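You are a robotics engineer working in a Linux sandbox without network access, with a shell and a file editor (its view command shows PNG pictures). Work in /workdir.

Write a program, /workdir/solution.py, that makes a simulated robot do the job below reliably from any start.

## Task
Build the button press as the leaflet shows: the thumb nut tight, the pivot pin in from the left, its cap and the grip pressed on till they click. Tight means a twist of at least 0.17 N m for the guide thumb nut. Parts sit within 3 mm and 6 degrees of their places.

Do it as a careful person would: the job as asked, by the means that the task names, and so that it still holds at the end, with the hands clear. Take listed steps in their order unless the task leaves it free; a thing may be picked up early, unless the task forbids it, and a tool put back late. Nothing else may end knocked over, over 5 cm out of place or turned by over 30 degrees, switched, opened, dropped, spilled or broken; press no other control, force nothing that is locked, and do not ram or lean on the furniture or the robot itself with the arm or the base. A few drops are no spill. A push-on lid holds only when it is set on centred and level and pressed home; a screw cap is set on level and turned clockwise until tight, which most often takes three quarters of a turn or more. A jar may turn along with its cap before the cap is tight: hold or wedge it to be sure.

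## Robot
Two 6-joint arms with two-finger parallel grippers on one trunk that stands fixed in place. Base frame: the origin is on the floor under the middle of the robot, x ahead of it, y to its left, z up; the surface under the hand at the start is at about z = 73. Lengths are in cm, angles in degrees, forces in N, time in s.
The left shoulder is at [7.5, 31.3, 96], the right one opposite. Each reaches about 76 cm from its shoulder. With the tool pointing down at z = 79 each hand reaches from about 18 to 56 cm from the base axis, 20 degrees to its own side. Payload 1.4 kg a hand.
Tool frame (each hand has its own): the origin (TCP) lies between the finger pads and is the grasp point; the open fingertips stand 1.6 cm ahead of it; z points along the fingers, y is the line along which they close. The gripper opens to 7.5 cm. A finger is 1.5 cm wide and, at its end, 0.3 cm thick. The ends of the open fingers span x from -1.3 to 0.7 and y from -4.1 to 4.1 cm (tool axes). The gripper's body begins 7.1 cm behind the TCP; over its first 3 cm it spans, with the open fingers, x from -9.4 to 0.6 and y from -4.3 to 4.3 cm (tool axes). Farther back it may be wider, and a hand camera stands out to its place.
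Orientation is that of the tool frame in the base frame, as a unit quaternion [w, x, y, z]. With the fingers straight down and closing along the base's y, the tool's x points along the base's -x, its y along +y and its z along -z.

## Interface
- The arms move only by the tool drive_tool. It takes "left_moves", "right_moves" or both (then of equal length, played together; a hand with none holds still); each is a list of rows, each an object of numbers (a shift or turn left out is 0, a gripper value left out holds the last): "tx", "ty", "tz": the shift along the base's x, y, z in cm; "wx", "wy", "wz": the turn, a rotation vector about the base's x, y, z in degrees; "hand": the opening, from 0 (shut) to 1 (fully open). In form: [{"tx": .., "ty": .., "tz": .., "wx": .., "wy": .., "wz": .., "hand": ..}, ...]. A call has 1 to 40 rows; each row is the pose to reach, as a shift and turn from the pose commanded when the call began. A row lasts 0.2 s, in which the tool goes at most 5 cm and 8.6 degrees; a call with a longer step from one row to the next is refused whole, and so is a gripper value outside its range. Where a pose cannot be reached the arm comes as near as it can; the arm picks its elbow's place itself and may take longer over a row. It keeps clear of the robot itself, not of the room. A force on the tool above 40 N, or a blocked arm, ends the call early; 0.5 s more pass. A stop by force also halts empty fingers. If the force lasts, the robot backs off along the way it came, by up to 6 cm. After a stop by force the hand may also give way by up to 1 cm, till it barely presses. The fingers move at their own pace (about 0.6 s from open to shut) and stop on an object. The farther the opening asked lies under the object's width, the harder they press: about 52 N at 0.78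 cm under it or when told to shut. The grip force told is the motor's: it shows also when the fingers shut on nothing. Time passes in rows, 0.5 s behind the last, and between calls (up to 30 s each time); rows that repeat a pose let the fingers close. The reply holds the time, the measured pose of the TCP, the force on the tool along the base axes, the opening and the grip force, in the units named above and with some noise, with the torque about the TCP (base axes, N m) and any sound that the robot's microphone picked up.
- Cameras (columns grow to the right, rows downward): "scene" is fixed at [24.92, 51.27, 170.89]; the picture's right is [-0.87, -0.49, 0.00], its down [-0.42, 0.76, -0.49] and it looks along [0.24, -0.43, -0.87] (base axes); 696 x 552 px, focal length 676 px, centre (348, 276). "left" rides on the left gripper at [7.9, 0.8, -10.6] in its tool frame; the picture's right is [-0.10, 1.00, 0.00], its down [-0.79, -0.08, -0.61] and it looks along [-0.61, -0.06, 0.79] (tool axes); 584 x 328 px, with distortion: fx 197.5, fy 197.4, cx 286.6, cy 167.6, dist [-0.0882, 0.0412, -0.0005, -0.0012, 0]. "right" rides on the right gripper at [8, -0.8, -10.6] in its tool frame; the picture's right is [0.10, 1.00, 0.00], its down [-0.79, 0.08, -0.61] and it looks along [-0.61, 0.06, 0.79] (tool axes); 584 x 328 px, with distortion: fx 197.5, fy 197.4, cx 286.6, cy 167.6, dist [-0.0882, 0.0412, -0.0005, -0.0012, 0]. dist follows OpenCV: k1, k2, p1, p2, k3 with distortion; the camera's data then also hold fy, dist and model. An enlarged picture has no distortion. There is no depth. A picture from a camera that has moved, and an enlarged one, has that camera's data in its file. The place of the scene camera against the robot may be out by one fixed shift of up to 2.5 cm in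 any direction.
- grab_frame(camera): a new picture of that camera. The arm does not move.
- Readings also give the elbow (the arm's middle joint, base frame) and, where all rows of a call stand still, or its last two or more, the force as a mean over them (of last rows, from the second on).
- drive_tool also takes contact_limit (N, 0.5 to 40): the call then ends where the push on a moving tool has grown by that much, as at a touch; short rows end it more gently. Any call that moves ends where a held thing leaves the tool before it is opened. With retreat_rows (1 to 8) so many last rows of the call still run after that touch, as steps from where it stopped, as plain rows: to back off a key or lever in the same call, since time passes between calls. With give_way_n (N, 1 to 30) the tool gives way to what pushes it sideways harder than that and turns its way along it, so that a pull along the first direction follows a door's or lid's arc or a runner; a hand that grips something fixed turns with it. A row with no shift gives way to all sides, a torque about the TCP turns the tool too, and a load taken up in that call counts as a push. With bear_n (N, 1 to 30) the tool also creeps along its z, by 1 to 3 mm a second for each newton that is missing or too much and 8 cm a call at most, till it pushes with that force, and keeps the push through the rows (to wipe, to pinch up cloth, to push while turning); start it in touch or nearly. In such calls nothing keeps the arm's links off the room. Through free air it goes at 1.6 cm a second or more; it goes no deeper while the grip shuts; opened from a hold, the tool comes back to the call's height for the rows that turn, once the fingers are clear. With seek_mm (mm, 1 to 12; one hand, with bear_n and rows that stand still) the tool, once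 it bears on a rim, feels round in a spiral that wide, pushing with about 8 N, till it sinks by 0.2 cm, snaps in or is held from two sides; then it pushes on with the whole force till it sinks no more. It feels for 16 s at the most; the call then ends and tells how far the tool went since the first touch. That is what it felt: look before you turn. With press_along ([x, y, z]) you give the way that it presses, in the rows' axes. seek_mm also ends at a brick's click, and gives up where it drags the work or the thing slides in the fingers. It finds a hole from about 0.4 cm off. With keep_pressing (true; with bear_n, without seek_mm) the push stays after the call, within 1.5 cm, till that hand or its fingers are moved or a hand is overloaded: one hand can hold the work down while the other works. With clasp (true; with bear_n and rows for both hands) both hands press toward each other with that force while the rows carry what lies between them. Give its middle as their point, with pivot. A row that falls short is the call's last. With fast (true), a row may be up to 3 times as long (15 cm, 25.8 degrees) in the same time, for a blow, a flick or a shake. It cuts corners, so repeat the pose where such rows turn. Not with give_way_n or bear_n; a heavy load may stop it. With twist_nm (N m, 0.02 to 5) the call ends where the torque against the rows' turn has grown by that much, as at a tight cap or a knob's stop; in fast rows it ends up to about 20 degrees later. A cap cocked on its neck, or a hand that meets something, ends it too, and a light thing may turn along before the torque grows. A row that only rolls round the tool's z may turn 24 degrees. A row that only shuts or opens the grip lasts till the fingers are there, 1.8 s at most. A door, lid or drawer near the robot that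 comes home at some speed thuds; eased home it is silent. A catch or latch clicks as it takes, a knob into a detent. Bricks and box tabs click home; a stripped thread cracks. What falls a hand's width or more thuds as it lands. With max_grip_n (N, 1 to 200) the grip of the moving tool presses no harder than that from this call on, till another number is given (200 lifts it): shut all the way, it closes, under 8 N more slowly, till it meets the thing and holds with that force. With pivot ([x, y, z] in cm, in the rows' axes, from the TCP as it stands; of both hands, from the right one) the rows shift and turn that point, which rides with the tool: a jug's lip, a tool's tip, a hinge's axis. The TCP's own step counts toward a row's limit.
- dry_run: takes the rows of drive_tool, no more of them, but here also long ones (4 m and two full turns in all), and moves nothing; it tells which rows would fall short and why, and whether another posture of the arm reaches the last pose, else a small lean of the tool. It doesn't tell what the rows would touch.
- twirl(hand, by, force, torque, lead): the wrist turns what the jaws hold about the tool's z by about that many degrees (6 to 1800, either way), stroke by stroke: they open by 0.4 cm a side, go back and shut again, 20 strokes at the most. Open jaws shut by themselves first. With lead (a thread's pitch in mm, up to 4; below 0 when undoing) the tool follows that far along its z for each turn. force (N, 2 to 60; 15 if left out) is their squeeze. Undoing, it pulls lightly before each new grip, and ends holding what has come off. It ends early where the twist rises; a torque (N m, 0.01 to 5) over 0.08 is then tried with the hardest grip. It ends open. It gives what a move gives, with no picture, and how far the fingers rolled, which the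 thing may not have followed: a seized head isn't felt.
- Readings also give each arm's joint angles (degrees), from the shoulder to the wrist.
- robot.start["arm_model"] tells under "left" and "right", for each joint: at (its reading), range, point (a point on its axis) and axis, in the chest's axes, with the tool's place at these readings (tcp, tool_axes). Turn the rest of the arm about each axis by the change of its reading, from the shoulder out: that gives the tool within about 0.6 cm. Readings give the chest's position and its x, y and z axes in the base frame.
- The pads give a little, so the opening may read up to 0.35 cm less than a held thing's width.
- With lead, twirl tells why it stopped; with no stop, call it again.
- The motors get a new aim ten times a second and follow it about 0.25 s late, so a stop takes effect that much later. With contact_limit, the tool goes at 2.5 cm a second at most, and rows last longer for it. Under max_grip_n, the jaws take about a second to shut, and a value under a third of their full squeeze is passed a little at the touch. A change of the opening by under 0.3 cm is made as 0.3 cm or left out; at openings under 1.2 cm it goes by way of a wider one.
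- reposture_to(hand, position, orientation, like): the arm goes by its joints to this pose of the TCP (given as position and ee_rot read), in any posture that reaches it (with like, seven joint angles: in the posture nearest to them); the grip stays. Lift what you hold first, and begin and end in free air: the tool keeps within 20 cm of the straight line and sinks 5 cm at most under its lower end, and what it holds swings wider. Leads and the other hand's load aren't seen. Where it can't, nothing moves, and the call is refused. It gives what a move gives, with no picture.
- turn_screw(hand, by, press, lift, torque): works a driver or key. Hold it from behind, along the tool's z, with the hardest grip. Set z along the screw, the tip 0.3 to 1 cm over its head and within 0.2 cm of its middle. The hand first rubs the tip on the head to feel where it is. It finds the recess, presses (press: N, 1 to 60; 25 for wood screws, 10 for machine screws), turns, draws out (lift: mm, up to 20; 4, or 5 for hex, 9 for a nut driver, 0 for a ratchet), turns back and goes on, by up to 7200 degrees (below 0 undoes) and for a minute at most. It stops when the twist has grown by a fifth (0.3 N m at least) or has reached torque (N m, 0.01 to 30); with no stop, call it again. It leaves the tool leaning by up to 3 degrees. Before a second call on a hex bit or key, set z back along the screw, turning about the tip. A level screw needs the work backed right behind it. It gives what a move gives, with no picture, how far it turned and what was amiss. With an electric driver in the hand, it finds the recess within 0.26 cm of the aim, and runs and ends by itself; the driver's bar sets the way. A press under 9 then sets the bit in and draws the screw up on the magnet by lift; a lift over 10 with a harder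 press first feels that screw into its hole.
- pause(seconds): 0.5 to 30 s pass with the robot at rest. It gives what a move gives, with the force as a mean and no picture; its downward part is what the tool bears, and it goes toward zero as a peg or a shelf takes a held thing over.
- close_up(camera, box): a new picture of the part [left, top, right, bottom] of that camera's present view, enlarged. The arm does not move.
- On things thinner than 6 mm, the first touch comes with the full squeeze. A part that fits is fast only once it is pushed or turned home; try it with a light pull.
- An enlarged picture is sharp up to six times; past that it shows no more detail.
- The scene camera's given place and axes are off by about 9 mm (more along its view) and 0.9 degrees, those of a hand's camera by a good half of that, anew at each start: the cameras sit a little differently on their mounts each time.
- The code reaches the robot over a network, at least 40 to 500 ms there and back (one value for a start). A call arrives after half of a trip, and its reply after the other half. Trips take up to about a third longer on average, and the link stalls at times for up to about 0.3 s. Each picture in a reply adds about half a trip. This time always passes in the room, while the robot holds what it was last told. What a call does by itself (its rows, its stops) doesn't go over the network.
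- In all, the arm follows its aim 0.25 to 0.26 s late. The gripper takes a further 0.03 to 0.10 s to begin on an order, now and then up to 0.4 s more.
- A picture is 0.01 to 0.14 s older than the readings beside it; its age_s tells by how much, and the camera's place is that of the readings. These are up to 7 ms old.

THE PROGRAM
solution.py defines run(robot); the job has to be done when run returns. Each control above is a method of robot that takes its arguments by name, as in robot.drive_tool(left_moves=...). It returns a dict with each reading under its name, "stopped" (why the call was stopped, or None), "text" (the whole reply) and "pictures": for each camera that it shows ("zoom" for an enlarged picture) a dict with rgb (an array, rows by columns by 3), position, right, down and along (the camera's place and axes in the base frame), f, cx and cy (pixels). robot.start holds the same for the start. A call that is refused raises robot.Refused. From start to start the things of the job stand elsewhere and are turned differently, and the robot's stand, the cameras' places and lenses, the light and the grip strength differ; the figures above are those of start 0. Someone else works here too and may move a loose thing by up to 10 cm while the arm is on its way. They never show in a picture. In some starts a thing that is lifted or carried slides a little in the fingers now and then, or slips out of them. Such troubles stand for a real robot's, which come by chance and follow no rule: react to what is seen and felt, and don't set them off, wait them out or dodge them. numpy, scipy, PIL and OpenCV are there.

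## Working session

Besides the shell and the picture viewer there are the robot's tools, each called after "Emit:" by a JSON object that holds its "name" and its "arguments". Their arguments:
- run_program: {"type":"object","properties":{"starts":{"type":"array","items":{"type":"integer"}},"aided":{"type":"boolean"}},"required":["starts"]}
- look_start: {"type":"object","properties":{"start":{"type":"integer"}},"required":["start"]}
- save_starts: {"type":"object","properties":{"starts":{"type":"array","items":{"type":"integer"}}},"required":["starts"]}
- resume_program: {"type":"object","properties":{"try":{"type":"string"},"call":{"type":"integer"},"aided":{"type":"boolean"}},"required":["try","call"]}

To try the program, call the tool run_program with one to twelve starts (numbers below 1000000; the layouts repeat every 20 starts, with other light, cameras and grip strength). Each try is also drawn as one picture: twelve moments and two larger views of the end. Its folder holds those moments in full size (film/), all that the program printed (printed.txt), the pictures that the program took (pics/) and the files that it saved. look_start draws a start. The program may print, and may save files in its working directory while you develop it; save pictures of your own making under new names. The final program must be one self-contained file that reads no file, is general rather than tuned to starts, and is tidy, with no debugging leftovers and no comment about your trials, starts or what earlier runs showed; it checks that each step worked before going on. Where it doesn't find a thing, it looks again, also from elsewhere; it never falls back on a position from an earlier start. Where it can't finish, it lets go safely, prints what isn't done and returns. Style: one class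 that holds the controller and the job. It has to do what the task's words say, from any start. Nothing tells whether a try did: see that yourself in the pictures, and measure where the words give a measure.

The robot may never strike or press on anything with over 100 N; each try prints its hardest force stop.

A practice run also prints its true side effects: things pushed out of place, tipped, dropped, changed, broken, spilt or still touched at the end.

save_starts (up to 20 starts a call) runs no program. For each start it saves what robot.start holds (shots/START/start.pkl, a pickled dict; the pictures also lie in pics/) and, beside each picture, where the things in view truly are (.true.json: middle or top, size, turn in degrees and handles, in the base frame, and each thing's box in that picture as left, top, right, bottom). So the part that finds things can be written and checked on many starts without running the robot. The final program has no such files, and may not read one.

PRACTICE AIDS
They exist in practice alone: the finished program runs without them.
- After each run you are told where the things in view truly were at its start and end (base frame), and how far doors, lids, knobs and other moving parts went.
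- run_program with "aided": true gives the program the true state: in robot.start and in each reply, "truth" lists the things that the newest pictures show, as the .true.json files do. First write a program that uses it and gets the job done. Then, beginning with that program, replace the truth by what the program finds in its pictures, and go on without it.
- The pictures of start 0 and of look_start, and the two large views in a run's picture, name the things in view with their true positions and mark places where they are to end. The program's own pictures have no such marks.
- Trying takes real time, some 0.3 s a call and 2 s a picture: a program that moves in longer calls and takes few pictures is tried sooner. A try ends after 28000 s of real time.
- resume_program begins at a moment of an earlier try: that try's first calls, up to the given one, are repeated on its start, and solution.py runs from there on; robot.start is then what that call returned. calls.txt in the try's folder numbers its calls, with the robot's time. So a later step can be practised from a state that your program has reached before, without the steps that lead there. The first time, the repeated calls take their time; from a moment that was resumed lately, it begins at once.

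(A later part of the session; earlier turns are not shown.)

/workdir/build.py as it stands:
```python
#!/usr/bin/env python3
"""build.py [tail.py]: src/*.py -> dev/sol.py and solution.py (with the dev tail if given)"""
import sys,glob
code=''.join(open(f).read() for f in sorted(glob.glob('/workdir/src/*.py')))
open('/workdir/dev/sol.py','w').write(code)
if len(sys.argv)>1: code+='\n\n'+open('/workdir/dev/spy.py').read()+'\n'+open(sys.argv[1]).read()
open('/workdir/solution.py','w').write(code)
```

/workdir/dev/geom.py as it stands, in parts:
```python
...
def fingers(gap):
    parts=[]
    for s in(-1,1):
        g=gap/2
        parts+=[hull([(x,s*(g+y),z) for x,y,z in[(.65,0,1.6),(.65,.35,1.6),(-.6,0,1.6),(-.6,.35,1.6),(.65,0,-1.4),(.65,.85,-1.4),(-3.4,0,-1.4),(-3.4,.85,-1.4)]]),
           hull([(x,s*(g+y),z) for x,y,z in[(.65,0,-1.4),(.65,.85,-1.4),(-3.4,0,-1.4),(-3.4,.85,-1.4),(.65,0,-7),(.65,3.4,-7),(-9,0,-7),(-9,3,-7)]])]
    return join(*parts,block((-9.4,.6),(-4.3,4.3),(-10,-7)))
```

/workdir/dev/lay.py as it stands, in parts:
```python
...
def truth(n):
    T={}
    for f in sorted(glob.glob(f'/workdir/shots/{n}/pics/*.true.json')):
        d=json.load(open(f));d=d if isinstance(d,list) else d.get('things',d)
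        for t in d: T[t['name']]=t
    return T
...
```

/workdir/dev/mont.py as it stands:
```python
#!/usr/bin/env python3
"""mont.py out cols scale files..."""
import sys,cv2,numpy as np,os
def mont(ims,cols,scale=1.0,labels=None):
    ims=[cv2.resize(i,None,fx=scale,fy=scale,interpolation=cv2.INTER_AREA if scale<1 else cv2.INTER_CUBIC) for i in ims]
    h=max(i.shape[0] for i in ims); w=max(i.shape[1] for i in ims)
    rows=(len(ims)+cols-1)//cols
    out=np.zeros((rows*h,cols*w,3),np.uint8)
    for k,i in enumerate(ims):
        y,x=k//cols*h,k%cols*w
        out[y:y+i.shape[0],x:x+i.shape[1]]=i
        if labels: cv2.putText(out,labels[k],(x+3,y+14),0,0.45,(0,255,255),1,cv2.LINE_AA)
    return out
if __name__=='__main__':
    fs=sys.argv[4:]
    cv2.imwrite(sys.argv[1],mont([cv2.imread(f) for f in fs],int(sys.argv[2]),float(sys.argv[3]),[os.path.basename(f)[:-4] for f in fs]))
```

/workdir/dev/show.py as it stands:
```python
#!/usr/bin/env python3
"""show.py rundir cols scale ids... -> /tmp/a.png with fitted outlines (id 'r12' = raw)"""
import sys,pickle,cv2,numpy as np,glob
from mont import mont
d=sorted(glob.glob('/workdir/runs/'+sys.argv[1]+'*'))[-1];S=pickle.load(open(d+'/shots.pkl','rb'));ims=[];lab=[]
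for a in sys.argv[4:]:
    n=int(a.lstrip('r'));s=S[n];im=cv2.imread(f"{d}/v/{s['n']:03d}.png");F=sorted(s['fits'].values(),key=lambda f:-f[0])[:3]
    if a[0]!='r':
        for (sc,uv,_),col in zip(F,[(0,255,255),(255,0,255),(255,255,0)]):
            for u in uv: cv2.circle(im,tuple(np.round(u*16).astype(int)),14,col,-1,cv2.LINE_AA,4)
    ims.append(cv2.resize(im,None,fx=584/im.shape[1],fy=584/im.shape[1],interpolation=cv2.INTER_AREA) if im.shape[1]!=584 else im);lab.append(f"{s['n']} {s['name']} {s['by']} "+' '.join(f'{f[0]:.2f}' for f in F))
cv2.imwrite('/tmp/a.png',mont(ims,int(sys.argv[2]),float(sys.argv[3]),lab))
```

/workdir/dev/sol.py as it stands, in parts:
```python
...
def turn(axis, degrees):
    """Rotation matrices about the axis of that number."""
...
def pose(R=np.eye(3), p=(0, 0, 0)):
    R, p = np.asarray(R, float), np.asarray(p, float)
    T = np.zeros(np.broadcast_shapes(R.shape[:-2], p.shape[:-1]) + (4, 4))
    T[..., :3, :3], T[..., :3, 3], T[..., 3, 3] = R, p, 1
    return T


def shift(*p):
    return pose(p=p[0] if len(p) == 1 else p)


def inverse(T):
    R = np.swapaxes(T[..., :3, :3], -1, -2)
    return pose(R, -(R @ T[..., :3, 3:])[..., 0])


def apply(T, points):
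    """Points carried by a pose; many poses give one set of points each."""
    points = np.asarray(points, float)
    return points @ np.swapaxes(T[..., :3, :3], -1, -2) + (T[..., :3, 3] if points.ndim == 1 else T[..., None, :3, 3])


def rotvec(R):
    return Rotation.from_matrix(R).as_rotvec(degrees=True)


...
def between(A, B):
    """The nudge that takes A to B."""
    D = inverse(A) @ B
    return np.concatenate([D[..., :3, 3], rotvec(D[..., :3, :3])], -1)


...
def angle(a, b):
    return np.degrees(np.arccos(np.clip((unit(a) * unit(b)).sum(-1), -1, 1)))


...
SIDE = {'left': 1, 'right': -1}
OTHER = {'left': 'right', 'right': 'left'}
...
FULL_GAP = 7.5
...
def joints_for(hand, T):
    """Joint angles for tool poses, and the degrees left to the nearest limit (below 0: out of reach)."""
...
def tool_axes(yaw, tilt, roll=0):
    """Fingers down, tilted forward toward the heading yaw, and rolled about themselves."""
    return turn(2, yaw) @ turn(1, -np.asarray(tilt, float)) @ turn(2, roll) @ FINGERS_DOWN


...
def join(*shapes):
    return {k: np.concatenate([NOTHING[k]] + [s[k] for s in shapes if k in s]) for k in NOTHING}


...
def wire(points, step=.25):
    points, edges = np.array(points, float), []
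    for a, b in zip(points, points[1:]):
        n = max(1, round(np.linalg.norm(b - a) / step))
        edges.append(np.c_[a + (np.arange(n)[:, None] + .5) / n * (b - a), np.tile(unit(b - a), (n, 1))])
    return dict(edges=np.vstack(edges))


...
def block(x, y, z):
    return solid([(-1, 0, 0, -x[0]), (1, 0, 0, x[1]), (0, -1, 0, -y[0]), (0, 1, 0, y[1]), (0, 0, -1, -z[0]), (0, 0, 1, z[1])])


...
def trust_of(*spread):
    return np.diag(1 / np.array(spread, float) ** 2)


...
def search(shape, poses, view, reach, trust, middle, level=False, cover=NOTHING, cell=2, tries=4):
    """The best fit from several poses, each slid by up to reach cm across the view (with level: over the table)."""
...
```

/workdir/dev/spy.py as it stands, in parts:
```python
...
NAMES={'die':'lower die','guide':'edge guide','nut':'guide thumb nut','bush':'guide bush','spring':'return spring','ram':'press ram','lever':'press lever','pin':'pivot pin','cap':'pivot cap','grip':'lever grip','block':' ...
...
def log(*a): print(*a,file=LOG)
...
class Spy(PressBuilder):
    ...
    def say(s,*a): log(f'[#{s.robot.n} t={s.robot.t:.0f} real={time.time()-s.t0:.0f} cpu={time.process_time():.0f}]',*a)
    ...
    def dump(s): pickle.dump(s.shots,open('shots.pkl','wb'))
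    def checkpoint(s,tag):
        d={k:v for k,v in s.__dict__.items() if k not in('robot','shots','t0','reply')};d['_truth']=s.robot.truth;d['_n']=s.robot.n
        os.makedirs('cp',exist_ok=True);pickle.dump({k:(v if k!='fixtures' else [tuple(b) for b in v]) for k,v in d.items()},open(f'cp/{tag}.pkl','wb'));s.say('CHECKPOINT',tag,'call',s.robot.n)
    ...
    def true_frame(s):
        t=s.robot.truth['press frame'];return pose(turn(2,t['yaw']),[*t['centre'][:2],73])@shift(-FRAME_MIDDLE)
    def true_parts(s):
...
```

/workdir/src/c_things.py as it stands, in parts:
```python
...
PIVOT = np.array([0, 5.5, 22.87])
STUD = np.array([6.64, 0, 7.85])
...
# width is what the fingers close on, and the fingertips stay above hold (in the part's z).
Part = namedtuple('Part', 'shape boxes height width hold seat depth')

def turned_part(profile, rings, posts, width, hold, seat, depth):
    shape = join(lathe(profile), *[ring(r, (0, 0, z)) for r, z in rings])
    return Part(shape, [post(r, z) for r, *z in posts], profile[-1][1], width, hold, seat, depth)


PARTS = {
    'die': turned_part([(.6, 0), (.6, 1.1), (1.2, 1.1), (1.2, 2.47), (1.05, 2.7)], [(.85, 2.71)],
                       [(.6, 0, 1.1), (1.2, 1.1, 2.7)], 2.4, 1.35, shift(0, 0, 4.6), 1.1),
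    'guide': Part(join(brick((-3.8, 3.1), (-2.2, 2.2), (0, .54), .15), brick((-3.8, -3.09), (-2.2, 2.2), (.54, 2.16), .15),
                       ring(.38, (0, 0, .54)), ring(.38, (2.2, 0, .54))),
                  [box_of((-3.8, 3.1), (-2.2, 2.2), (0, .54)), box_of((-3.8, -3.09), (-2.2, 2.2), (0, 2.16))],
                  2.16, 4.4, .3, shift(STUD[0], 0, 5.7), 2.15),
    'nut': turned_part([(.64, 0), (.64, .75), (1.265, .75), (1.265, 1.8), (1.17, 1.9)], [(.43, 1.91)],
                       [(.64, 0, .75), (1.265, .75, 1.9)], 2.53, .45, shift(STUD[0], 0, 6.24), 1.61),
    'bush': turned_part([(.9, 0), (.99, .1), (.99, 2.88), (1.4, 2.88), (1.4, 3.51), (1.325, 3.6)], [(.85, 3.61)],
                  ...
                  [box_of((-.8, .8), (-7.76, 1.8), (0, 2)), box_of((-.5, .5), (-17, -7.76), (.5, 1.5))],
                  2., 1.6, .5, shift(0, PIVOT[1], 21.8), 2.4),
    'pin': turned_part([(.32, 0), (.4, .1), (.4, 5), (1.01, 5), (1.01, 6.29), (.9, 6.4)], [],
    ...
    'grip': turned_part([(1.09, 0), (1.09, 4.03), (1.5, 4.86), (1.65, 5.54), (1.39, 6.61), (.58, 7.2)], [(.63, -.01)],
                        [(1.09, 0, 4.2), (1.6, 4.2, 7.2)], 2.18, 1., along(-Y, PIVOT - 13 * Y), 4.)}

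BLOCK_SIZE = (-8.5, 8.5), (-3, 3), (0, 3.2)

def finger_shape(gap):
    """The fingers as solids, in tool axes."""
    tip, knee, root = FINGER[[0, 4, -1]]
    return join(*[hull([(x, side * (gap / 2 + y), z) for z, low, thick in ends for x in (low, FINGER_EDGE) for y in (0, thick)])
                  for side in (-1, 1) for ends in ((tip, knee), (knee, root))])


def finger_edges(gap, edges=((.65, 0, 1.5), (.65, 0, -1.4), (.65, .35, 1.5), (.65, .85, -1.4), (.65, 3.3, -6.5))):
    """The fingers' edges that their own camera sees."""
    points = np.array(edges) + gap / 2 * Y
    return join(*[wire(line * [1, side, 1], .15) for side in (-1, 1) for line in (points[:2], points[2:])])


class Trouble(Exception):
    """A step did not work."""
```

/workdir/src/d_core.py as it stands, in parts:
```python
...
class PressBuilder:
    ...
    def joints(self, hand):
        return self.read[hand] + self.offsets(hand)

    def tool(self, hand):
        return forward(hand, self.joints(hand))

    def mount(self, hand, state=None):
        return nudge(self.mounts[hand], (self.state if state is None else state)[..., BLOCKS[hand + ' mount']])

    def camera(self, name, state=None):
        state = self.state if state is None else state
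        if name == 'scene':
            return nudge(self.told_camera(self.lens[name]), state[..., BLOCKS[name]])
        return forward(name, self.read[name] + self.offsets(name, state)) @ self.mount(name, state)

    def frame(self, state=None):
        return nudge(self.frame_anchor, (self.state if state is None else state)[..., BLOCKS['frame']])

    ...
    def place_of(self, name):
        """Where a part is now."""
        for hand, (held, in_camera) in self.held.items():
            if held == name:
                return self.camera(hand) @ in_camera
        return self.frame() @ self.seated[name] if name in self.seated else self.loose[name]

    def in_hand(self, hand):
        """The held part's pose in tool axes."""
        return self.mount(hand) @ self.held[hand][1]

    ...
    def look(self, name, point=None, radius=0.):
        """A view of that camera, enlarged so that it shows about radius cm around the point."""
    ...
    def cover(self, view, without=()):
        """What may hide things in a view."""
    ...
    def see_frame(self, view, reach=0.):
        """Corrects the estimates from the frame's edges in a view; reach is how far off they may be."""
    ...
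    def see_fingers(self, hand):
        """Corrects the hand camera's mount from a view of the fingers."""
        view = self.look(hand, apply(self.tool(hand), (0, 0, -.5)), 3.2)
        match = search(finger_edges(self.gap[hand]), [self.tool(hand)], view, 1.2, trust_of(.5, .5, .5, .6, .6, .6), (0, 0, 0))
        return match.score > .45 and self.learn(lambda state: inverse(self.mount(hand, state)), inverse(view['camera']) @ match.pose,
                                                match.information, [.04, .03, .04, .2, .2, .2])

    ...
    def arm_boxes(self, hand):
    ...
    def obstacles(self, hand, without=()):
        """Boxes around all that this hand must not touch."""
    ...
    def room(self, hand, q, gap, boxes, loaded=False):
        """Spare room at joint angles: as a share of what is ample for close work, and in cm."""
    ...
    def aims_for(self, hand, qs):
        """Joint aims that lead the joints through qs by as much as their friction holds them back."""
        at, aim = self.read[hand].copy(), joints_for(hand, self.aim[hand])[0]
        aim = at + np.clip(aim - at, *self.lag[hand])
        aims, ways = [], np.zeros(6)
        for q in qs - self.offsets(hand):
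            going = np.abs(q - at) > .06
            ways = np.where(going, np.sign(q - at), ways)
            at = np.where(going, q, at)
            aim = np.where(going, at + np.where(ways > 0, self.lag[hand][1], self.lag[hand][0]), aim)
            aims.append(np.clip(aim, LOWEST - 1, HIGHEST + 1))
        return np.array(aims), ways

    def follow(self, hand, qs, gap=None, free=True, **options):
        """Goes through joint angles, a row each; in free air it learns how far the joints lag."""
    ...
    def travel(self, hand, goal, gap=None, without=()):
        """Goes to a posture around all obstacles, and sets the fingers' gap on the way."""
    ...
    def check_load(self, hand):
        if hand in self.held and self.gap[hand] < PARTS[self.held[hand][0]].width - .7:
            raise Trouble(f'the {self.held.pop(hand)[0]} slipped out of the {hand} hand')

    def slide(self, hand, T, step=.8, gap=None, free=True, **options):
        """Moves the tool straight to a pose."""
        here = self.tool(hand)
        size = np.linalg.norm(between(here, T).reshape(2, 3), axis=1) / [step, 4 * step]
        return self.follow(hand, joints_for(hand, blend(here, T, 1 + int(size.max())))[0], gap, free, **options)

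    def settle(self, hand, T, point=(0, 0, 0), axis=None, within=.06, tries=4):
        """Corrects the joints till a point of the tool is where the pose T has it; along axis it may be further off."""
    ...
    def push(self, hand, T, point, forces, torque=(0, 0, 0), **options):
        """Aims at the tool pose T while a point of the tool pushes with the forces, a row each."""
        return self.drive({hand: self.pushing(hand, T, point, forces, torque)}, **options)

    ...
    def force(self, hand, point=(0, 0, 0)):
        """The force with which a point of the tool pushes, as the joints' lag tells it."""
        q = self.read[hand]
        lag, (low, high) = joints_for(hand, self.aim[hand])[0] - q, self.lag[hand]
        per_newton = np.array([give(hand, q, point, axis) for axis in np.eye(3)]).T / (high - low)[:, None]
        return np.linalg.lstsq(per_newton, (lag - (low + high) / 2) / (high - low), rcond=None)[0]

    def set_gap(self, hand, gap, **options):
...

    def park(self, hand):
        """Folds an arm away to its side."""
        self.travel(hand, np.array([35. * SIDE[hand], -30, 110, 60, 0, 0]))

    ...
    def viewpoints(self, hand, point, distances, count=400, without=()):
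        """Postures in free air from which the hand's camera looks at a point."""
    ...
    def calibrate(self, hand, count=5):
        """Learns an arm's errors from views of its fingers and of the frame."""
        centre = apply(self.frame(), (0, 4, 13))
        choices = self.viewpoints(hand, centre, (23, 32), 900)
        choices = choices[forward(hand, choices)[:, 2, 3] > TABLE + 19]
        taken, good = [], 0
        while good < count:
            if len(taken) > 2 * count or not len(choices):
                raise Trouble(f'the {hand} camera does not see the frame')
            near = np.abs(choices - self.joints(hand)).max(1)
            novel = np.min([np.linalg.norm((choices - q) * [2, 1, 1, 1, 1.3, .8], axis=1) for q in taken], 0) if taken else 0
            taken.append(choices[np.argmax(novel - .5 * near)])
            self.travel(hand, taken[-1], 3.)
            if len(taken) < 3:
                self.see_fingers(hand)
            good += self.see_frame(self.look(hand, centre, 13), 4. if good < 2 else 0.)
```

View /tmp/a.png

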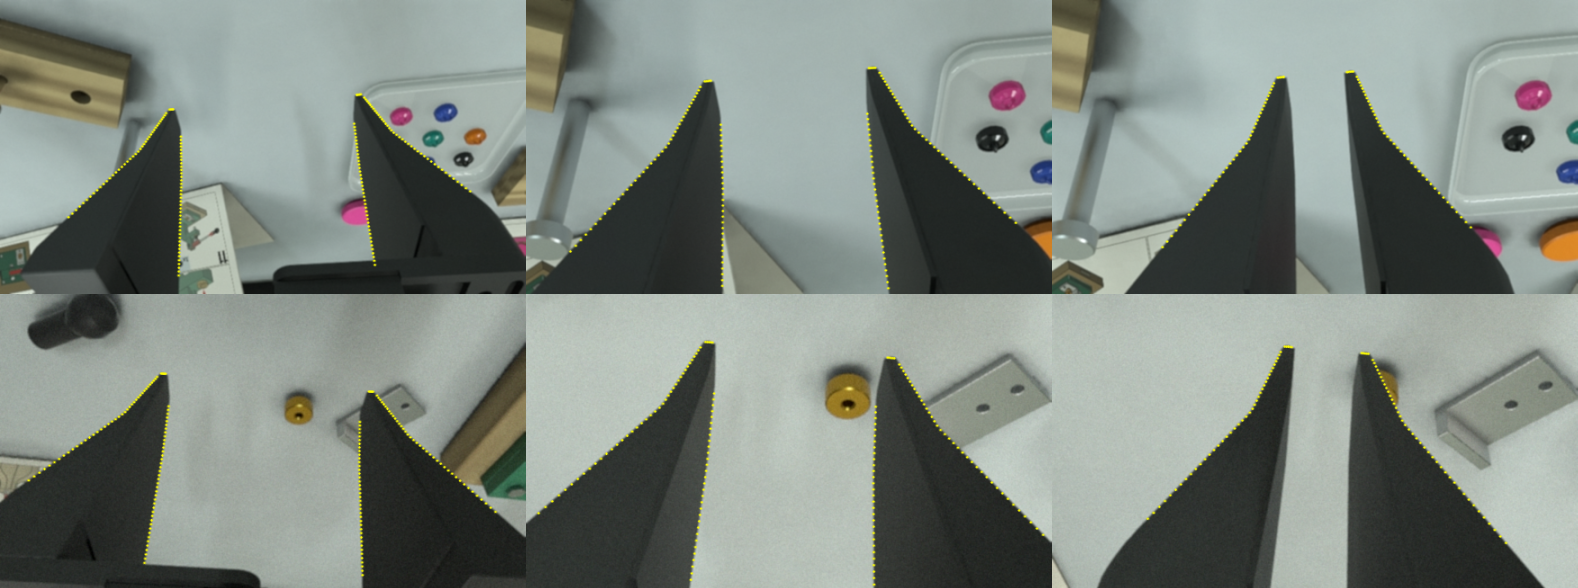

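```bash
cd /workdir/src; python - <<'E'
import re
p='c_things.py';s=open(p).read()
a=s.index("def finger_edges");b=s.index("class Trouble")
s=s[:a]+'''def finger_edges(gap):
    """The fingers' outline as their own camera sees it."""
    lines = [([(.65, .308, 1.4), (.65, .761, -1.114), (.65, 2.082, -4.25)], .15), ([(.65, .06, 1.6), (.65, .26, 1.6)], .03),
             ([(-.548, 0, 1.4), (-1.829, .011, 0), (-4.49, .192, -3)], .15)]
    return join(*[wire((np.array(line) + gap / 2 * Y) * [1, side, 1], step) for side in (-1, 1) for line, step in lines])


def grasp_poses(name, tilts, spins):
    """Tool poses in a part's axes: tilted from its -z toward the heading spin."""
    part, lean = PARTS[name], np.sin(np.radians(tilts))
    R = tool_axes(spins, tilts)
    tip = (np.array(part.hold) + .62 * np.abs(lean)[..., None] * Z
           + .7 * lean[..., None] * turn(2, spins)[..., 0])
    return pose(R, tip - 1.6 * R[..., 2])


def level_trust(T, cm, degrees):
    """Trust in the pose of a thing that rests on something level."""
    R = np.kron(np.eye(2), T[:3, :3])
    return R.T @ trust_of(cm, cm, .12, .3, .3, degrees) @ R


'''+s[b:]
s=s.replace("'shape boxes height width hold seat depth')","'shape boxes height width hold seat depth spins')")
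s=s.replace("profile[-1][1], width, hold, seat, depth)","profile[-1][1], width, (0, 0, hold), seat, depth, None)")
s=s.replace("2.16, 4.4, .3, shift(STUD[0], 0, 5.7), 2.15)","2.16, 4.4, (-3.35, 0, .3), shift(STUD[0], 0, 5.7), 2.15, (0, 180))")
s=s.replace("2., 1.6, .5, shift(0, PIVOT[1], 21.8), 2.4)","2., 1.6, (0, -5.2, .45), shift(0, PIVOT[1], 21.8), 2.4, (90, -90))")
s=s.replace("2.53, .45, shift","2.53, .65, shift").replace("2.18, 1., along","2.18, 1.9, along")
s=s.replace("for side in (-1, 1) for ends in ((tip, knee), (knee, root))])","for side in (-1, 1) for ends in ((tip, knee), (knee, root))], block((-9.4, .6), (-4.3, 4.3), (-10, -7)))")
s=s.replace('"""The fingers as solids','"""The fingers and their rail as solids')
open(p,'w').write(s)
p='d_core.py';s=open(p).read()
s=s.replace('''        at, aim = self.read[hand].copy(), joints_for(hand, self.aim[hand])[0]
        aim = at + np.clip(aim - at, *self.lag[hand])
''','''        at = self.read[hand].copy()
        aim = at + self.lag[hand].mean(0)
''')
s=s.replace('''        view = self.look(hand, apply(self.tool(hand), (0, 0, -.5)), 3.2)
        match = search(finger_edges(self.gap[hand]), [self.tool(hand)], view, 1.2, trust_of(.5, .5, .5, .6, .6, .6), (0, 0, 0))
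        return match.score > .45 and''','''        view = self.look(hand, apply(self.tool(hand), (0, 0, -.5)), 3.6)
        guesses = [shift(view['camera'][:3, 2] * depth) @ self.tool(hand) for depth in (0, -.6, .6)]
        match = search(finger_edges(self.gap[hand]), guesses, view, 1.2, trust_of(.5, .5, .5, .6, .6, .6), (0, 0, 0), cell=4)
        return match.score > .6 and''')
s=s.replace("[.04, .03, .04, .2, .2, .2]","[.03, .02, .03, .15, .15, .15]")
s=s.replace('''            self.travel(hand, taken[-1], 3.)
            if len(taken) < 3:
                self.see_fingers(hand)
''','''            self.travel(hand, taken[-1], 5.)
            mounted = mounted or self.see_fingers(hand)
''').replace("taken, good = [], 0","taken, good, mounted = [], 0, False")
s=s.replace("np.array([35. * SIDE[hand], -30, 110, 60, 0, 0])","np.array([50. * SIDE[hand], -55, 135, 45, 0, 0])")
open(p,'w').write(s)
E
cat > e_parts.py <<'E'
    # ------------------------------------------------------------ planning grasps

    def grasp_costs(self, hand, name, T, tilts, seating, without=()):
        """For each tilt: the least cost of taking the part at T (or leaving it there), and the grasp that has it."""
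        part = PARTS[name]
        spins = np.arange(-180, 180, 10.) if part.spins is None else np.array(part.spins, float)
        grasps = grasp_poses(name, *np.meshgrid(tilts, spins, indexing='ij'))
        if seating:
            rises = [T @ shift(0, 0, RELEASE.get(name, 0.)), T @ shift(0, 0, part.depth + .5)]
        else:
            rises = [T, shift(0, 0, LIFT.get(name, 1.5)) @ T]
        tools = np.array([rises[0] @ grasps, rises[1] @ grasps, rises[0] @ grasps @ shift(0, 0, -2 if seating else -4)])
        q, spare = self.reach(hand, tools)
        spare = spare.min(0)
        cost = np.where(spare > 3, 2 * np.clip(1 - spare / 16, 0, 1) ** 2 + np.abs(q[0, ..., 4]) / 300, np.inf)
        if not seating:
            cost[np.abs(tools[0, ..., 2, 1]) > .1] = np.inf
        boxes = self.obstacles(hand, [name, 'arm', *without])
        for stage, gap in enumerate(part.width + np.array([1, 0, 1] if seating else [2, 0, 2])):
            left = np.isfinite(cost)
            if left.any():
                share = self.room(hand, q[stage][left], gap, boxes)[0]
                cost[left] += np.where(share > 0, 1.5 * (1 - np.minimum(share, 1)) ** 2, np.inf)
        best = np.arange(len(tilts)), cost.argmin(1)
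        return cost[best], grasps[best]

    def plan(self, name, goal, seating=True, hands=SIDE):
        """The best way to carry a part to a goal in one grasp: cost, hand and the grasps at both ends."""
        tilts, plans = np.arange(-135, 136, 5.), []
        for hand in hands:
            take, first = self.grasp_costs(hand, name, self.place_of(name), tilts, False)
            leave, last = self.grasp_costs(hand, name, goal, tilts, seating)
            if PARTS[name].spins is not None:
                leave[np.abs(first - last).max((1, 2)) > 1e-6] = np.inf
            cost = take + leave + np.abs(tilts - TILT.get(name, 25)) / 60
            plans.append((cost.min(), hand, first[cost.argmin()], last[cost.argmin()]))
        return min(plans, key=lambda plan: plan[0])

    # ------------------------------------------------------------ taking a part

    def see_loose(self, name, view, reach):
        """Corrects a loose part's place from a view."""
        part, T = PARTS[name], self.loose[name]
        middle = np.mean([box.pose[:3, 3] for box in part.boxes], 0)
        upright = part.spins is None and abs(T[2, 2]) > .9
        guesses = [T] if upright or reach < 1 else [swung(T, middle, a) for a in (0, -8, 8)]
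        match = search(part.shape, guesses, view, reach, level_trust(T, 1, .01 if upright else 8), middle, True,
                       self.cover(view, [name]))
        if match.score > .35 and match.count > 25:
            self.loose[name] = match.pose
        return match.score > .35 and match.count > 25

    def see_held(self, hand, view, spread=(.25, 3)):
        """Corrects the pose of the held part from a view of its hand's camera."""
        name, part = self.held[hand][0], PARTS[self.held[hand][0]]
        P = self.in_hand(hand)
        grip = apply(P, np.array(part.hold) + .7 * Z)
        closing = P[:3, :3].T @ Y
        centred = shift(0, -grip[1], 0) @ P
        to_grip = np.eye(6)
        to_grip[:3, 3:] = np.radians(np.cross(np.eye(3), np.array(part.hold) + .7 * Z)).T
        R = np.kron(np.eye(2), P[:3, :3]) @ to_grip
        trust = R.T @ trust_of(spread[0], .08, spread[0], 1, spread[1], 1) @ R
        trust[5, 5] += 1e4 * (part.spins is None)
        T = view['camera'] @ inverse(self.mount(hand)) @ centred
        match = search(part.shape, [T], view, 2 * spread[0], trust, part.hold, cover=self.cover(view, [name]))
        if match.score > .3 and match.count > 25:
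            self.held[hand] = name, inverse(view['camera']) @ match.pose
        return match.score > .3 and match.count > 25

    def clear_of(self, hand, q):
        """Parks the other arm if it is near that posture of this one."""
        if self.room(hand, q, FULL_GAP, self.arm_boxes(OTHER[hand]))[1] < 5:
            self.park(OTHER[hand])

    def take(self, hand, name, grasp):
        """Takes a loose part; returns False if it is not where it was thought to be."""
        part = PARTS[name]
        gap = part.width + 2
        expected = self.loose[name]
        q = self.reach(hand, expected @ grasp @ shift(0, 0, -4))[0]
        self.clear_of(hand, q)
        self.travel(hand, q, gap)
        for back, reach in ((1.8, 2.), (0, .6)):
            view = self.look(hand, apply(self.loose[name], part.hold), 3 + part.height / 4 + 3 * (part.spins is not None))
            if not self.see_loose(name, view, reach) and back:
                return False
            T = self.loose[name] @ grasp
            if self.reach(hand, T)[1] < 0:
                return False
            self.slide(hand, T @ shift(0, 0, -back), 1.)
            self.settle(hand, T @ shift(0, 0, -back), (0, 0, 1), within=.25 if back else .12, tries=3)
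        T = self.loose[name]
        self.set_gap(hand, 0, max_grip_n=SQUEEZE.get(name, 200))
        if not -.45 < self.gap[hand] - part.width < .25:
            self.set_gap(hand, gap)
            return False
        self.held[hand] = name, inverse(self.camera(hand)) @ self.loose.pop(name)
        self.slide(hand, shift(0, 0, LIFT.get(name, 1.5) + .5) @ self.tool(hand), .6, free=False)
        self.check_load(hand)
        self.see_held(hand, self.look_at_held(hand))
        return True

    def look_at_held(self, hand):
        part = PARTS[self.held[hand][0]]
        ends = apply(self.place_of(self.held[hand][0]), [(0, 0, 0), np.array(part.hold) + Z])
        return self.look(hand, ends.mean(0), 1.6 + np.linalg.norm(ends[1] - ends[0]) / 2)

    # ------------------------------------------------------------ bringing a part to its seat

    def over_seat(self, hand, seat, height):
        """The tool pose that has the held part that high over a seat (given in the frame's axes)."""
        return self.frame() @ seat @ shift(0, 0, height) @ inverse(self.in_hand(hand))

    def off_seat(self, hand, seat):
        """The held part's shift and turn from a seat, in the seat's axes."""
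        return between(self.frame() @ seat, self.place_of(self.held[hand][0]))

    def align(self, hand, seat, height, within, looks=3):
        """Brings the held part over a seat by sight."""
        for _ in range(looks):
            self.see_frame(self.look(hand, apply(self.frame() @ seat, (0, 0, height)), 7))
            self.see_held(hand, self.look_at_held(hand), (.15, 2))
            off = self.off_seat(hand, seat) - [0, 0, height, 0, 0, 0]
            if np.hypot(*off[:2]) < within and abs(off[2]) < .2 and np.abs(off[3:5]).max() < 1.5:
                return
            T = self.over_seat(hand, seat, height)
            if np.linalg.norm(off[:3]) > .4:
                self.slide(hand, T, .5)
            self.settle(hand, T, self.in_hand(hand)[:3, 3], (self.frame() @ seat)[:3, 2], within * .8)

    def bear(self, hand, seat, height, newtons, rows=4, wobble=0.):
        """Moves the held part along its seat's axis to a height, pushing with a force; returns the height reached."""
        start, axes = self.off_seat(hand, seat)[2], (self.frame() @ seat)[:3, :3]
        f = np.arange(1, rows + 1) / rows
        tools = np.array([self.over_seat(hand, seat, start + (height - start) * min(1, 1.5 * share)) for share in f])
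        phase = 2 * np.pi * np.arange(rows) / 7
        sway = wobble * np.minimum(f * 1.3, (1 - f) * 5)
        forces = np.c_[sway * np.cos(phase), sway * np.sin(phase), -newtons * np.minimum(1, np.arange(1, rows + 1) / 4)] @ axes.T
        self.push(hand, tools, self.in_hand(hand)[:3, 3], forces)
        return self.off_seat(hand, seat)[2]

    def let_go(self, hand):
        """Takes the load off the arm and opens the fingers."""
        name = self.held[hand][0]
        self.follow(hand, self.joints(hand)[None], free=False)
        T = self.place_of(name)
        self.set_gap(hand, PARTS[name].width + 1.2)
        del self.held[hand]
        return T

E
python - <<'E'
p='/workdir/src/c_things.py';s=open(p).read()
s=s.replace("BLOCK_SIZE =",'''TILT = dict(die=-30, guide=-25, nut=0, pin=20, cap=20, grip=60)  # liked between the tool's z and the part's -z
LIFT = dict(die=2., pin=3.3)  # out of the die block
RELEASE = dict(bush=.9, nut=1.6)  # height over the seat at which the fingers open
SQUEEZE = dict(spring=10)

BLOCK_SIZE =''').replace("def level_trust",'''def swung(T, middle, degrees):
    """The pose turned about the upright through a point of it."""
    centre = apply(T, middle)
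    return shift(centre) @ pose(turn(2, degrees)) @ shift(-centre) @ T


def level_trust''')
open(p,'w').write(s)
E
cd ..; cat >> dev/spy.py <<'E'
def best(view): return max([f[0] for f in view['id']['fits'].values()],default=0)
def _wrap(name,fn):
    base=getattr(PressBuilder,name,None)
    if base: setattr(Spy,name,lambda s,*a,**k: fn(s,lambda:base(s,*a,**k),*a,**k))
def _loose(s,f,name,view,reach):
    a=s.loose[name];ok=f();log(f"   v{view['id']['n']} {name} loose {ok} {best(view):.2f}",s.loose[name][:3,3]-a[:3,3]);return ok
def _held(s,f,hand,view,*r):
    a=s.in_hand(hand);ok=f();b=s.in_hand(hand);log(f"   v{view['id']['n']} held {ok} {best(view):.2f}",b[:3,3]-a[:3,3],rotvec(b[:3,:3]@a[:3,:3].T));return ok
def _settle(s,f,hand,T,*a,**k):
    n=s.robot.n;e=f();log(f'   settle {e:.3f} in {s.robot.n-n}');return e
def _bear(s,f,hand,seat,*a,**k):
    b=s.off_seat(hand,seat);e=f();log(f'   #{s.robot.n} bear',a,k,b[:3],'->',s.off_seat(hand,seat),s.force(hand,s.in_hand(hand)[:3,3]));return e
def _take(s,f,hand,name,grasp):
    ok=f();s.say('take',hand,name,ok,'gap',s.gap[hand],s.joints(hand).round());return ok
for n,fn in dict(see_loose=_loose,see_held=_held,settle=_settle,bear=_bear,take=_take).items(): _wrap(n,fn)
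def begin(s):
    s.frame_anchor=s.true_frame();s.true_parts()
    for h in SIDE: s.park(h)
    s.see_frame(s.look('scene',apply(s.frame(),(0,4,10)),17),4);s.look('scene')
    for h in SIDE: s.calibrate(h,4);s.park(h)
    s.true_parts();D=s.frame()@inverse(s.true_frame());s.loose={k:D@T for k,T in s.loose.items()};s.checkpoint('cal')
def rel(s,name):
    t=s.robot.truth[NAMES[name]];return apply(inverse(s.true_frame()),t['centre']),t.get('tilt'),t['yaw']
E
cat > dev/t3.py <<'E'
def put(s,name):
    part=PARTS[name];cost,h,g0,g1=s.plan(name,s.frame()@part.seat);s.say('plan',name,cost,h,angle(g0[:3,2],-Z))
    if not np.isfinite(cost): return
    if not s.take(h,name,g0): return
    seat=part.seat@g1@inverse(g0)
    q=s.reach(h,s.over_seat(h,seat,part.depth+.9))[0];s.clear_of(h,q);s.travel(h,q,without=['spring'] if name=='ram' else [])
    s.align(h,seat,part.depth+.7,.2,1)
    for k in range(4):
        s.align(h,seat,part.depth+.25,.06)
        z=s.bear(h,seat,max(part.depth-.5,0),3.5)
        if z<part.depth-.35 or not part.depth: break
        z=s.bear(h,seat,part.depth-.3,4,14,3)
        if z<part.depth-.35: break
        s.slide(h,s.over_seat(h,seat,part.depth+.3),.3,free=False)
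    s.bear(h,seat,RELEASE.get(name,0),3,4+int(part.depth*1.5))
    s.look_at_held(h);s.let_go(h);s.seated[name]=part.seat
    s.travel(h,s.viewpoints(h,apply(s.frame(),part.seat[:3,3]),(18,24))[0]);s.look(h,apply(s.frame(),part.seat[:3,3]),5);s.say('done',name,rel(s,name));s.checkpoint(name)
def run(robot):
    s=Spy(robot)
    try:
        begin(s)
        for name in ('die','guide','bush','spring','ram','lever'): put(s,name)
    finally: s.dump()
E
python build.py dev/t3.py
```

```text
(no output)
```

Emit:
{"name": "run_program", "arguments": {"starts": [8,12], "aided": true}}

```text
start 8: the program crashed; ended at 162 s after 89 calls; force stops 0; side effects: none; picture: runs/014_start8/film.png
truly, at the start (base frame, cm): press frame middle [53.9, 0.5, 85.1], turned -90.0 degrees; lower die middle [53.8, 25.8, 76.4], turned -57.0 degrees; guide bush middle [68.0, 18.2, 74.8], turned 65.0 degrees; return spring middle [33.0, 36.1, 74.2], turned -37.0 degrees; press ram middle [43.0, 35.0, 78.0], turned 120.0 degrees; press lever middle [34.7, -15.4, 74.0], turned 28.0 degrees; pivot pin middle [50.9, 30.4, 77.0], turned -57.0 degrees; edge guide middle [55.4, -22.5, 74.1], turned -77.0 degrees; lever grip middle [42.0, -30.2, 74.4], turned 123.0 degrees; guide thumb nut middle [45.2, -18.1, 73.9], turned -73.0 degrees; torn waist middle [39.0, -71.0, 74.7], turned -90.0 degrees; die block middle [50.9, 30.4, 74.6], turned -57.0 degrees; new waist middle [50.0, -71.0, 74.7], turned -90.0 degrees
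truly, at the end (base frame, cm): press frame middle [53.9, 0.5, 85.1], turned -90.0 degrees; lower die middle [49.6, 2.2, 78.9], turned 151.0 degrees; guide bush middle [68.0, 18.2, 74.8], turned 65.0 degrees; return spring middle [33.0, 36.1, 74.2], turned -37.0 degrees; press ram middle [43.0, 35.0, 78.0], turned 120.0 degrees; press lever middle [34.7, -15.4, 74.0], turned 28.0 degrees; pivot pin middle [50.4, 30.7, 77.0], turned -59.0 degrees; edge guide middle [55.4, -22.5, 74.1], turned -77.0 degrees; lever grip middle [42.0, -30.2, 74.4], turned 123.0 degrees; guide thumb nut middle [45.2, -18.1, 73.9], turned -73.0 degrees; die block middle [50.4, 30.7, 74.6], turned -58.0 degrees; leaflet middle [83.7, 26.0, 86.3], turned -91.0 degrees; torn waist middle [39.0, -71.0, 74.7], turned -90.0 degrees
Traceback (most recent call last):
  File "solution.py", line 1341, in run
    for name in ('die','guide','bush','spring','ram','lever'): put(s,name)
                                                               ~~~^^^^^^^^
  File "solution.py", line 1336, in put
    s.travel(h,s.viewpoints(h,apply(s.frame(),part.seat[:3,3]),(18,24))[0]);s.look(h,apply(s.frame(),part.seat[:3,3]),5);s.say('done',name,rel(s,name));s.checkpoint(name)
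               ~~~~~~~~~~~~~~~~~~~~~~~~~~~~~~~~~~~~~~~~~~~~~~~~~~~~~~~~^^^
IndexError: index 0 is out of bounds for axis 0 with size 0

start 12: the program ran to its end; ended at 163 s after 100 calls; force stops 0; side effects: none; picture: runs/014_start12/film.png
truly, at the start (base frame, cm): press frame middle [54.0, -9.7, 85.1], turned -91.0 degrees; lower die middle [47.6, 16.0, 76.4], turned -117.0 degrees; guide bush middle [38.1, 2.4, 74.8], turned 161.0 degrees; return spring middle [53.1, 6.9, 74.2], turned -116.0 degrees; press ram middle [59.6, 26.8, 78.0], turned 88.0 degrees; press lever middle [41.1, -35.8, 74.0], turned -2.0 degrees; pivot pin middle [50.1, 20.9, 77.0], turned -117.0 degrees; edge guide middle [59.1, -28.4, 74.1], turned 142.0 degrees; pivot cap middle [42.8, -23.5, 73.8], turned -103.0 degrees; lever grip middle [51.7, -53.9, 74.4], turned -112.0 degrees; guide thumb nut middle [58.4, -36.2, 73.9], turned -70.0 degrees; die block middle [50.1, 20.9, 74.6], turned -117.0 degrees; pink coat button middle [61.2, 53.2, 74.2], turned 146.0 degrees; blue coat button middle [61.3, 57.5, 74.2], turned -82.0 degrees
truly, at the end (base frame, cm): press frame middle [54.0, -9.7, 85.1], turned -91.0 degrees; lower die middle [47.6, 16.0, 76.4], turned -117.0 degrees; guide bush middle [49.8, -7.9, 89.5], turned 133.0 degrees; return spring middle [53.1, 6.9, 74.2], turned -116.0 degrees; press ram middle [59.6, 26.8, 78.0], turned 88.0 degrees; press lever middle [41.1, -35.8, 74.0], turned -2.0 degrees; pivot pin middle [50.1, 20.9, 77.0], turned -117.0 degrees; edge guide middle [59.1, -28.4, 74.1], turned 142.0 degrees; pivot cap middle [42.8, -23.5, 73.8], turned -103.0 degrees; lever grip middle [51.7, -53.9, 74.4], turned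 -112.0 degrees; guide thumb nut middle [58.4, -36.2, 73.9], turned -70.0 degrees; die block middle [50.1, 20.9, 74.6], turned -117.0 degrees; pink coat button middle [61.2, 53.2, 74.2], turned 146.0 degrees; leaflet middle [86.1, 15.8, 86.3], turned -74.0 degrees; blue coat button middle [61.3, 57.5, 74.2], turned -82.0 degrees; teal coat button middle [65.3, 57.4, 74.2], turned -28.0 degrees
```

```bash
cd /workdir; wc -l solution.py; cat runs/014_start8/log.txt | grep -v 'frame ok' | cut -c1-220; echo; cat runs/014_start12/log.txt | tail -n +12 | cut -c1-220
```

```text
1342 solution.py
[#26 t=69 real=41 cpu=7] CHECKPOINT cal call 26
[#26 t=69 real=41 cpu=7] plan die 5.122241835805062 left 35.0
   v12 die loose True 0.69 [-0.16  0.48  0.1 ]
   settle 0.203 in 0
   v13 die loose True 0.76 [-0.01  0.02  0.04]
   settle 0.229 in 3
   v14 held True 0.77 [-0.32  0.23 -0.21] [-0.05  0.45 -0.03]
[#39 t=95 real=55 cpu=7] take left die True gap 2.26 [ -18.   45.   99.   23.   32. -115.]
   v16 held False 0.00 [0. 0. 0.] [0. 0. 0.]
   settle 0.131 in 1
   v18 held False 0.00 [0. 0. 0.] [0. 0. 0.]
   settle 0.103 in 4
   v20 held False 0.00 [0. 0. 0.] [0. 0. 0.]
   settle 0.214 in 4
   v22 held False 0.00 [0. 0. 0.] [0. 0. 0.]
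   settle 0.334 in 4
   #65 bear (0.6000000000000001, 3.5) {} [ 0.28 -0.16  1.14] -> [ 0.09 -0.3   1.01 -0.74 -0.19 -0.12] [ 0.99 -1.19 -4.28]
   #66 bear (0.8, 4, 14, 3) {} [ 0.09 -0.3   1.01] -> [-0.39  0.26  1.01  0.03  1.49 -0.14] [-0.17  0.13 -3.19]
   v24 held False 0.00 [0. 0. 0.] [0. 0. 0.]
   settle 0.039 in 2
   v26 held False 0.00 [0. 0. 0.] [0. 0. 0.]
   settle 0.290 in 4
   v28 held False 0.00 [0. 0. 0.] [0. 0. 0.]
   settle 0.218 in 4
   #84 bear (0.6000000000000001, 3.5) {} [-0.13 -0.17  1.26] -> [-0.    0.05  0.99  0.03 -0.1  -0.24] [ 0.73 -0.81 -4.34]
   #85 bear (0.8, 4, 14, 3) {} [-0.    0.05  0.99] -> [ 0.12 -0.13  0.21 -0.97  0.23 -0.28] [ 0.22  0.38 -2.62]
   #86 bear (0, 3, 5) {} [ 0.12 -0.13  0.21] -> [ 0.14 -0.1  -0.06 -0.72  0.19 -0.25] [ 0.48  0.02 -2.17]

[#28 t=67 real=42 cpu=8] plan die inf left 135.0
[#28 t=67 real=42 cpu=8] plan guide inf left 135.0
[#28 t=67 real=42 cpu=8] plan bush 1.9678826380892174 right 45.0
   v13 bush loose True 0.64 [-0.16  0.37  0.02]
   settle 0.218 in 1
   v14 bush loose True 0.61 [ 0.01 -0.04  0.05]
   settle 0.040 in 3
   v15 held True 0.65 [-0.06  0.09 -0.13] [-0.35 -0.21  0.35]
[#42 t=90 real=54 cpu=9] take right bush True gap 2.62 [ 40.  33. 121. -17.  14.  13.]
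   v16 right frame ok 0.50 [ 0.04  0.04 -0.03 -0.18  0.11  0.29]
   v17 held True 0.50 [ 0.04 -0.02 -0.06] [ 0.04  0.05 -0.04]
   settle 0.100 in 0
   v18 right frame ok 0.53 [ 0.03 -0.01 -0.03 -0.08 -0.01  0.03]
   v19 held True 0.52 [ 0.01 -0.01 -0.01] [ 0.07  0.02 -0.07]
   settle 0.086 in 4
   v20 right frame ok 0.49 [-0.01  0.02  0.06  0.06  0.    0.06]
   v21 held True 0.48 [ 0.03  0.01 -0.04] [-0.14  0.17  0.14]
   settle 0.228 in 4
   v22 right frame ok 0.48 [-0.05 -0.04 -0.02 -0.1   0.04  0.09]
   v23 held True 0.51 [-0.02 -0.01  0.02] [ 0.13 -0.06 -0.13]
   settle 0.082 in 4
   #67 bear (2.38, 3.5) {} [ 0.01 -0.08  3.07] -> [-0.02 -0.    2.94  0.08  0.01  0.03] [ 1.92  1.13 -6.52]
   #68 bear (2.58, 4, 14, 3) {} [-0.02 -0.    2.94] -> [ 0.23 -0.01  2.91  0.7  -0.22  0.01] [ 0.    0.31 -4.76]
   v24 right frame ok 0.50 [-0.14 -0.09  0.02 -0.02 -0.07  0.32]
   v25 held True 0.50 [ 0.01 -0.   -0.01] [ 0.03  0.14 -0.03]
   settle 0.048 in 4
   v26 right frame ok 0.49 [ 0.16  0.07 -0.02 -0.05 -0.   -0.2 ]
   v27 held True 0.48 [ 0.02  0.01 -0.02] [-0.09  0.18  0.09]
   #78 bear (2.38, 3.5) {} [0.01 0.05 2.98] -> [0.   0.15 2.91 0.58 0.35 0.32] [ 1.92  1.09 -6.81]
   #79 bear (2.58, 4, 14, 3) {} [0.   0.15 2.91] -> [ 0.09  0.25  2.93  0.8  -0.14  0.24] [ 0.05  0.06 -4.79]
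   v28 right frame ok 0.48 [-0.18 -0.09  0.04 -0.02  0.07  0.26]
   v29 held True 0.48 [-0.02 -0.01  0.02] [ 0.12 -0.04 -0.12]
   settle 0.061 in 4
   v30 right frame ok 0.48 [ 0.15  0.08 -0.02  0.   -0.06 -0.2 ]
   v31 held True 0.48 [ 0.03  0.   -0.03] [-0.09  0.25  0.09]
   #89 bear (2.38, 3.5) {} [-0.03 -0.01  2.99] -> [-0.23 -0.09  2.88  0.29  0.84  0.33] [ 2.68  1.45 -7.51]
   #90 bear (2.58, 4, 14, 3) {} [-0.23 -0.09  2.88] -> [-0.41 -0.35  1.47 -1.23  1.42  0.33] [-0.66 -0.5  -2.16]
   #91 bear (0.9, 3, 8) {} [-0.41 -0.35  1.47] -> [-0.21 -0.26  1.04 -0.57  0.92  0.09] [ 2.68  1.54 -6.75]
[#96 t=148 real=122 cpu=11] done bush (array([ 0.02,  0.02, 16.5 ]), 0, 133.0)
[#96 t=148 real=122 cpu=11] CHECKPOINT bush call 96
[#96 t=148 real=122 cpu=11] plan spring inf left 135.0
[#96 t=148 real=122 cpu=11] plan ram 0.8510941971030357 left 65.0
   v34 ram loose False 0.26 [0. 0. 0.]
[#100 t=163 real=129 cpu=11] take left ram False gap 4.58 [ -5.  32. 124. -41.   4.   2.]
[#100 t=163 real=129 cpu=11] plan lever inf left 135.0
```

```bash
cd /workdir/dev; python show.py 014_start12 3 .85 13 14 15 20 21 28 29 32 34; cp /tmp/a.png /tmp/b.png; python show.py 014_start8 3 .85 12 13 14 19 r20 r29;  python -c "
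import cv2,numpy as np;cv2.imwrite('/tmp/a.png',np.vstack([cv2.imread('/tmp/b.png'),cv2.imread('/tmp/a.png')]))"; grep frame ../runs/014_start8/log.txt | tail -8
```

```text
   v11 right frame ok 0.56 [-0.07  0.08  0.09  0.27  0.04 -0.02]
   v15 left frame ok 0.52 [ 0.1  -0.1   0.15  0.14 -0.07 -0.06]
   v17 left frame ok 0.56 [-0.05  0.02  0.09  0.31  0.09 -0.12]
   v19 left frame ok 0.66 [-0.05  0.03  0.03  0.31  0.19 -0.02]
   v21 left frame ok 0.69 [-0.07  0.1   0.07  0.44  0.15  0.03]
   v23 left frame ok 0.65 [-0.09  0.07  0.12  0.41  0.13 -0.01]
   v25 left frame ok 0.51 [-0.04  0.03  0.02 -0.05  0.06  0.03]
   v27 left frame ok 0.67 [ 0.16 -0.05  0.09  0.34  0.   -0.29]
```

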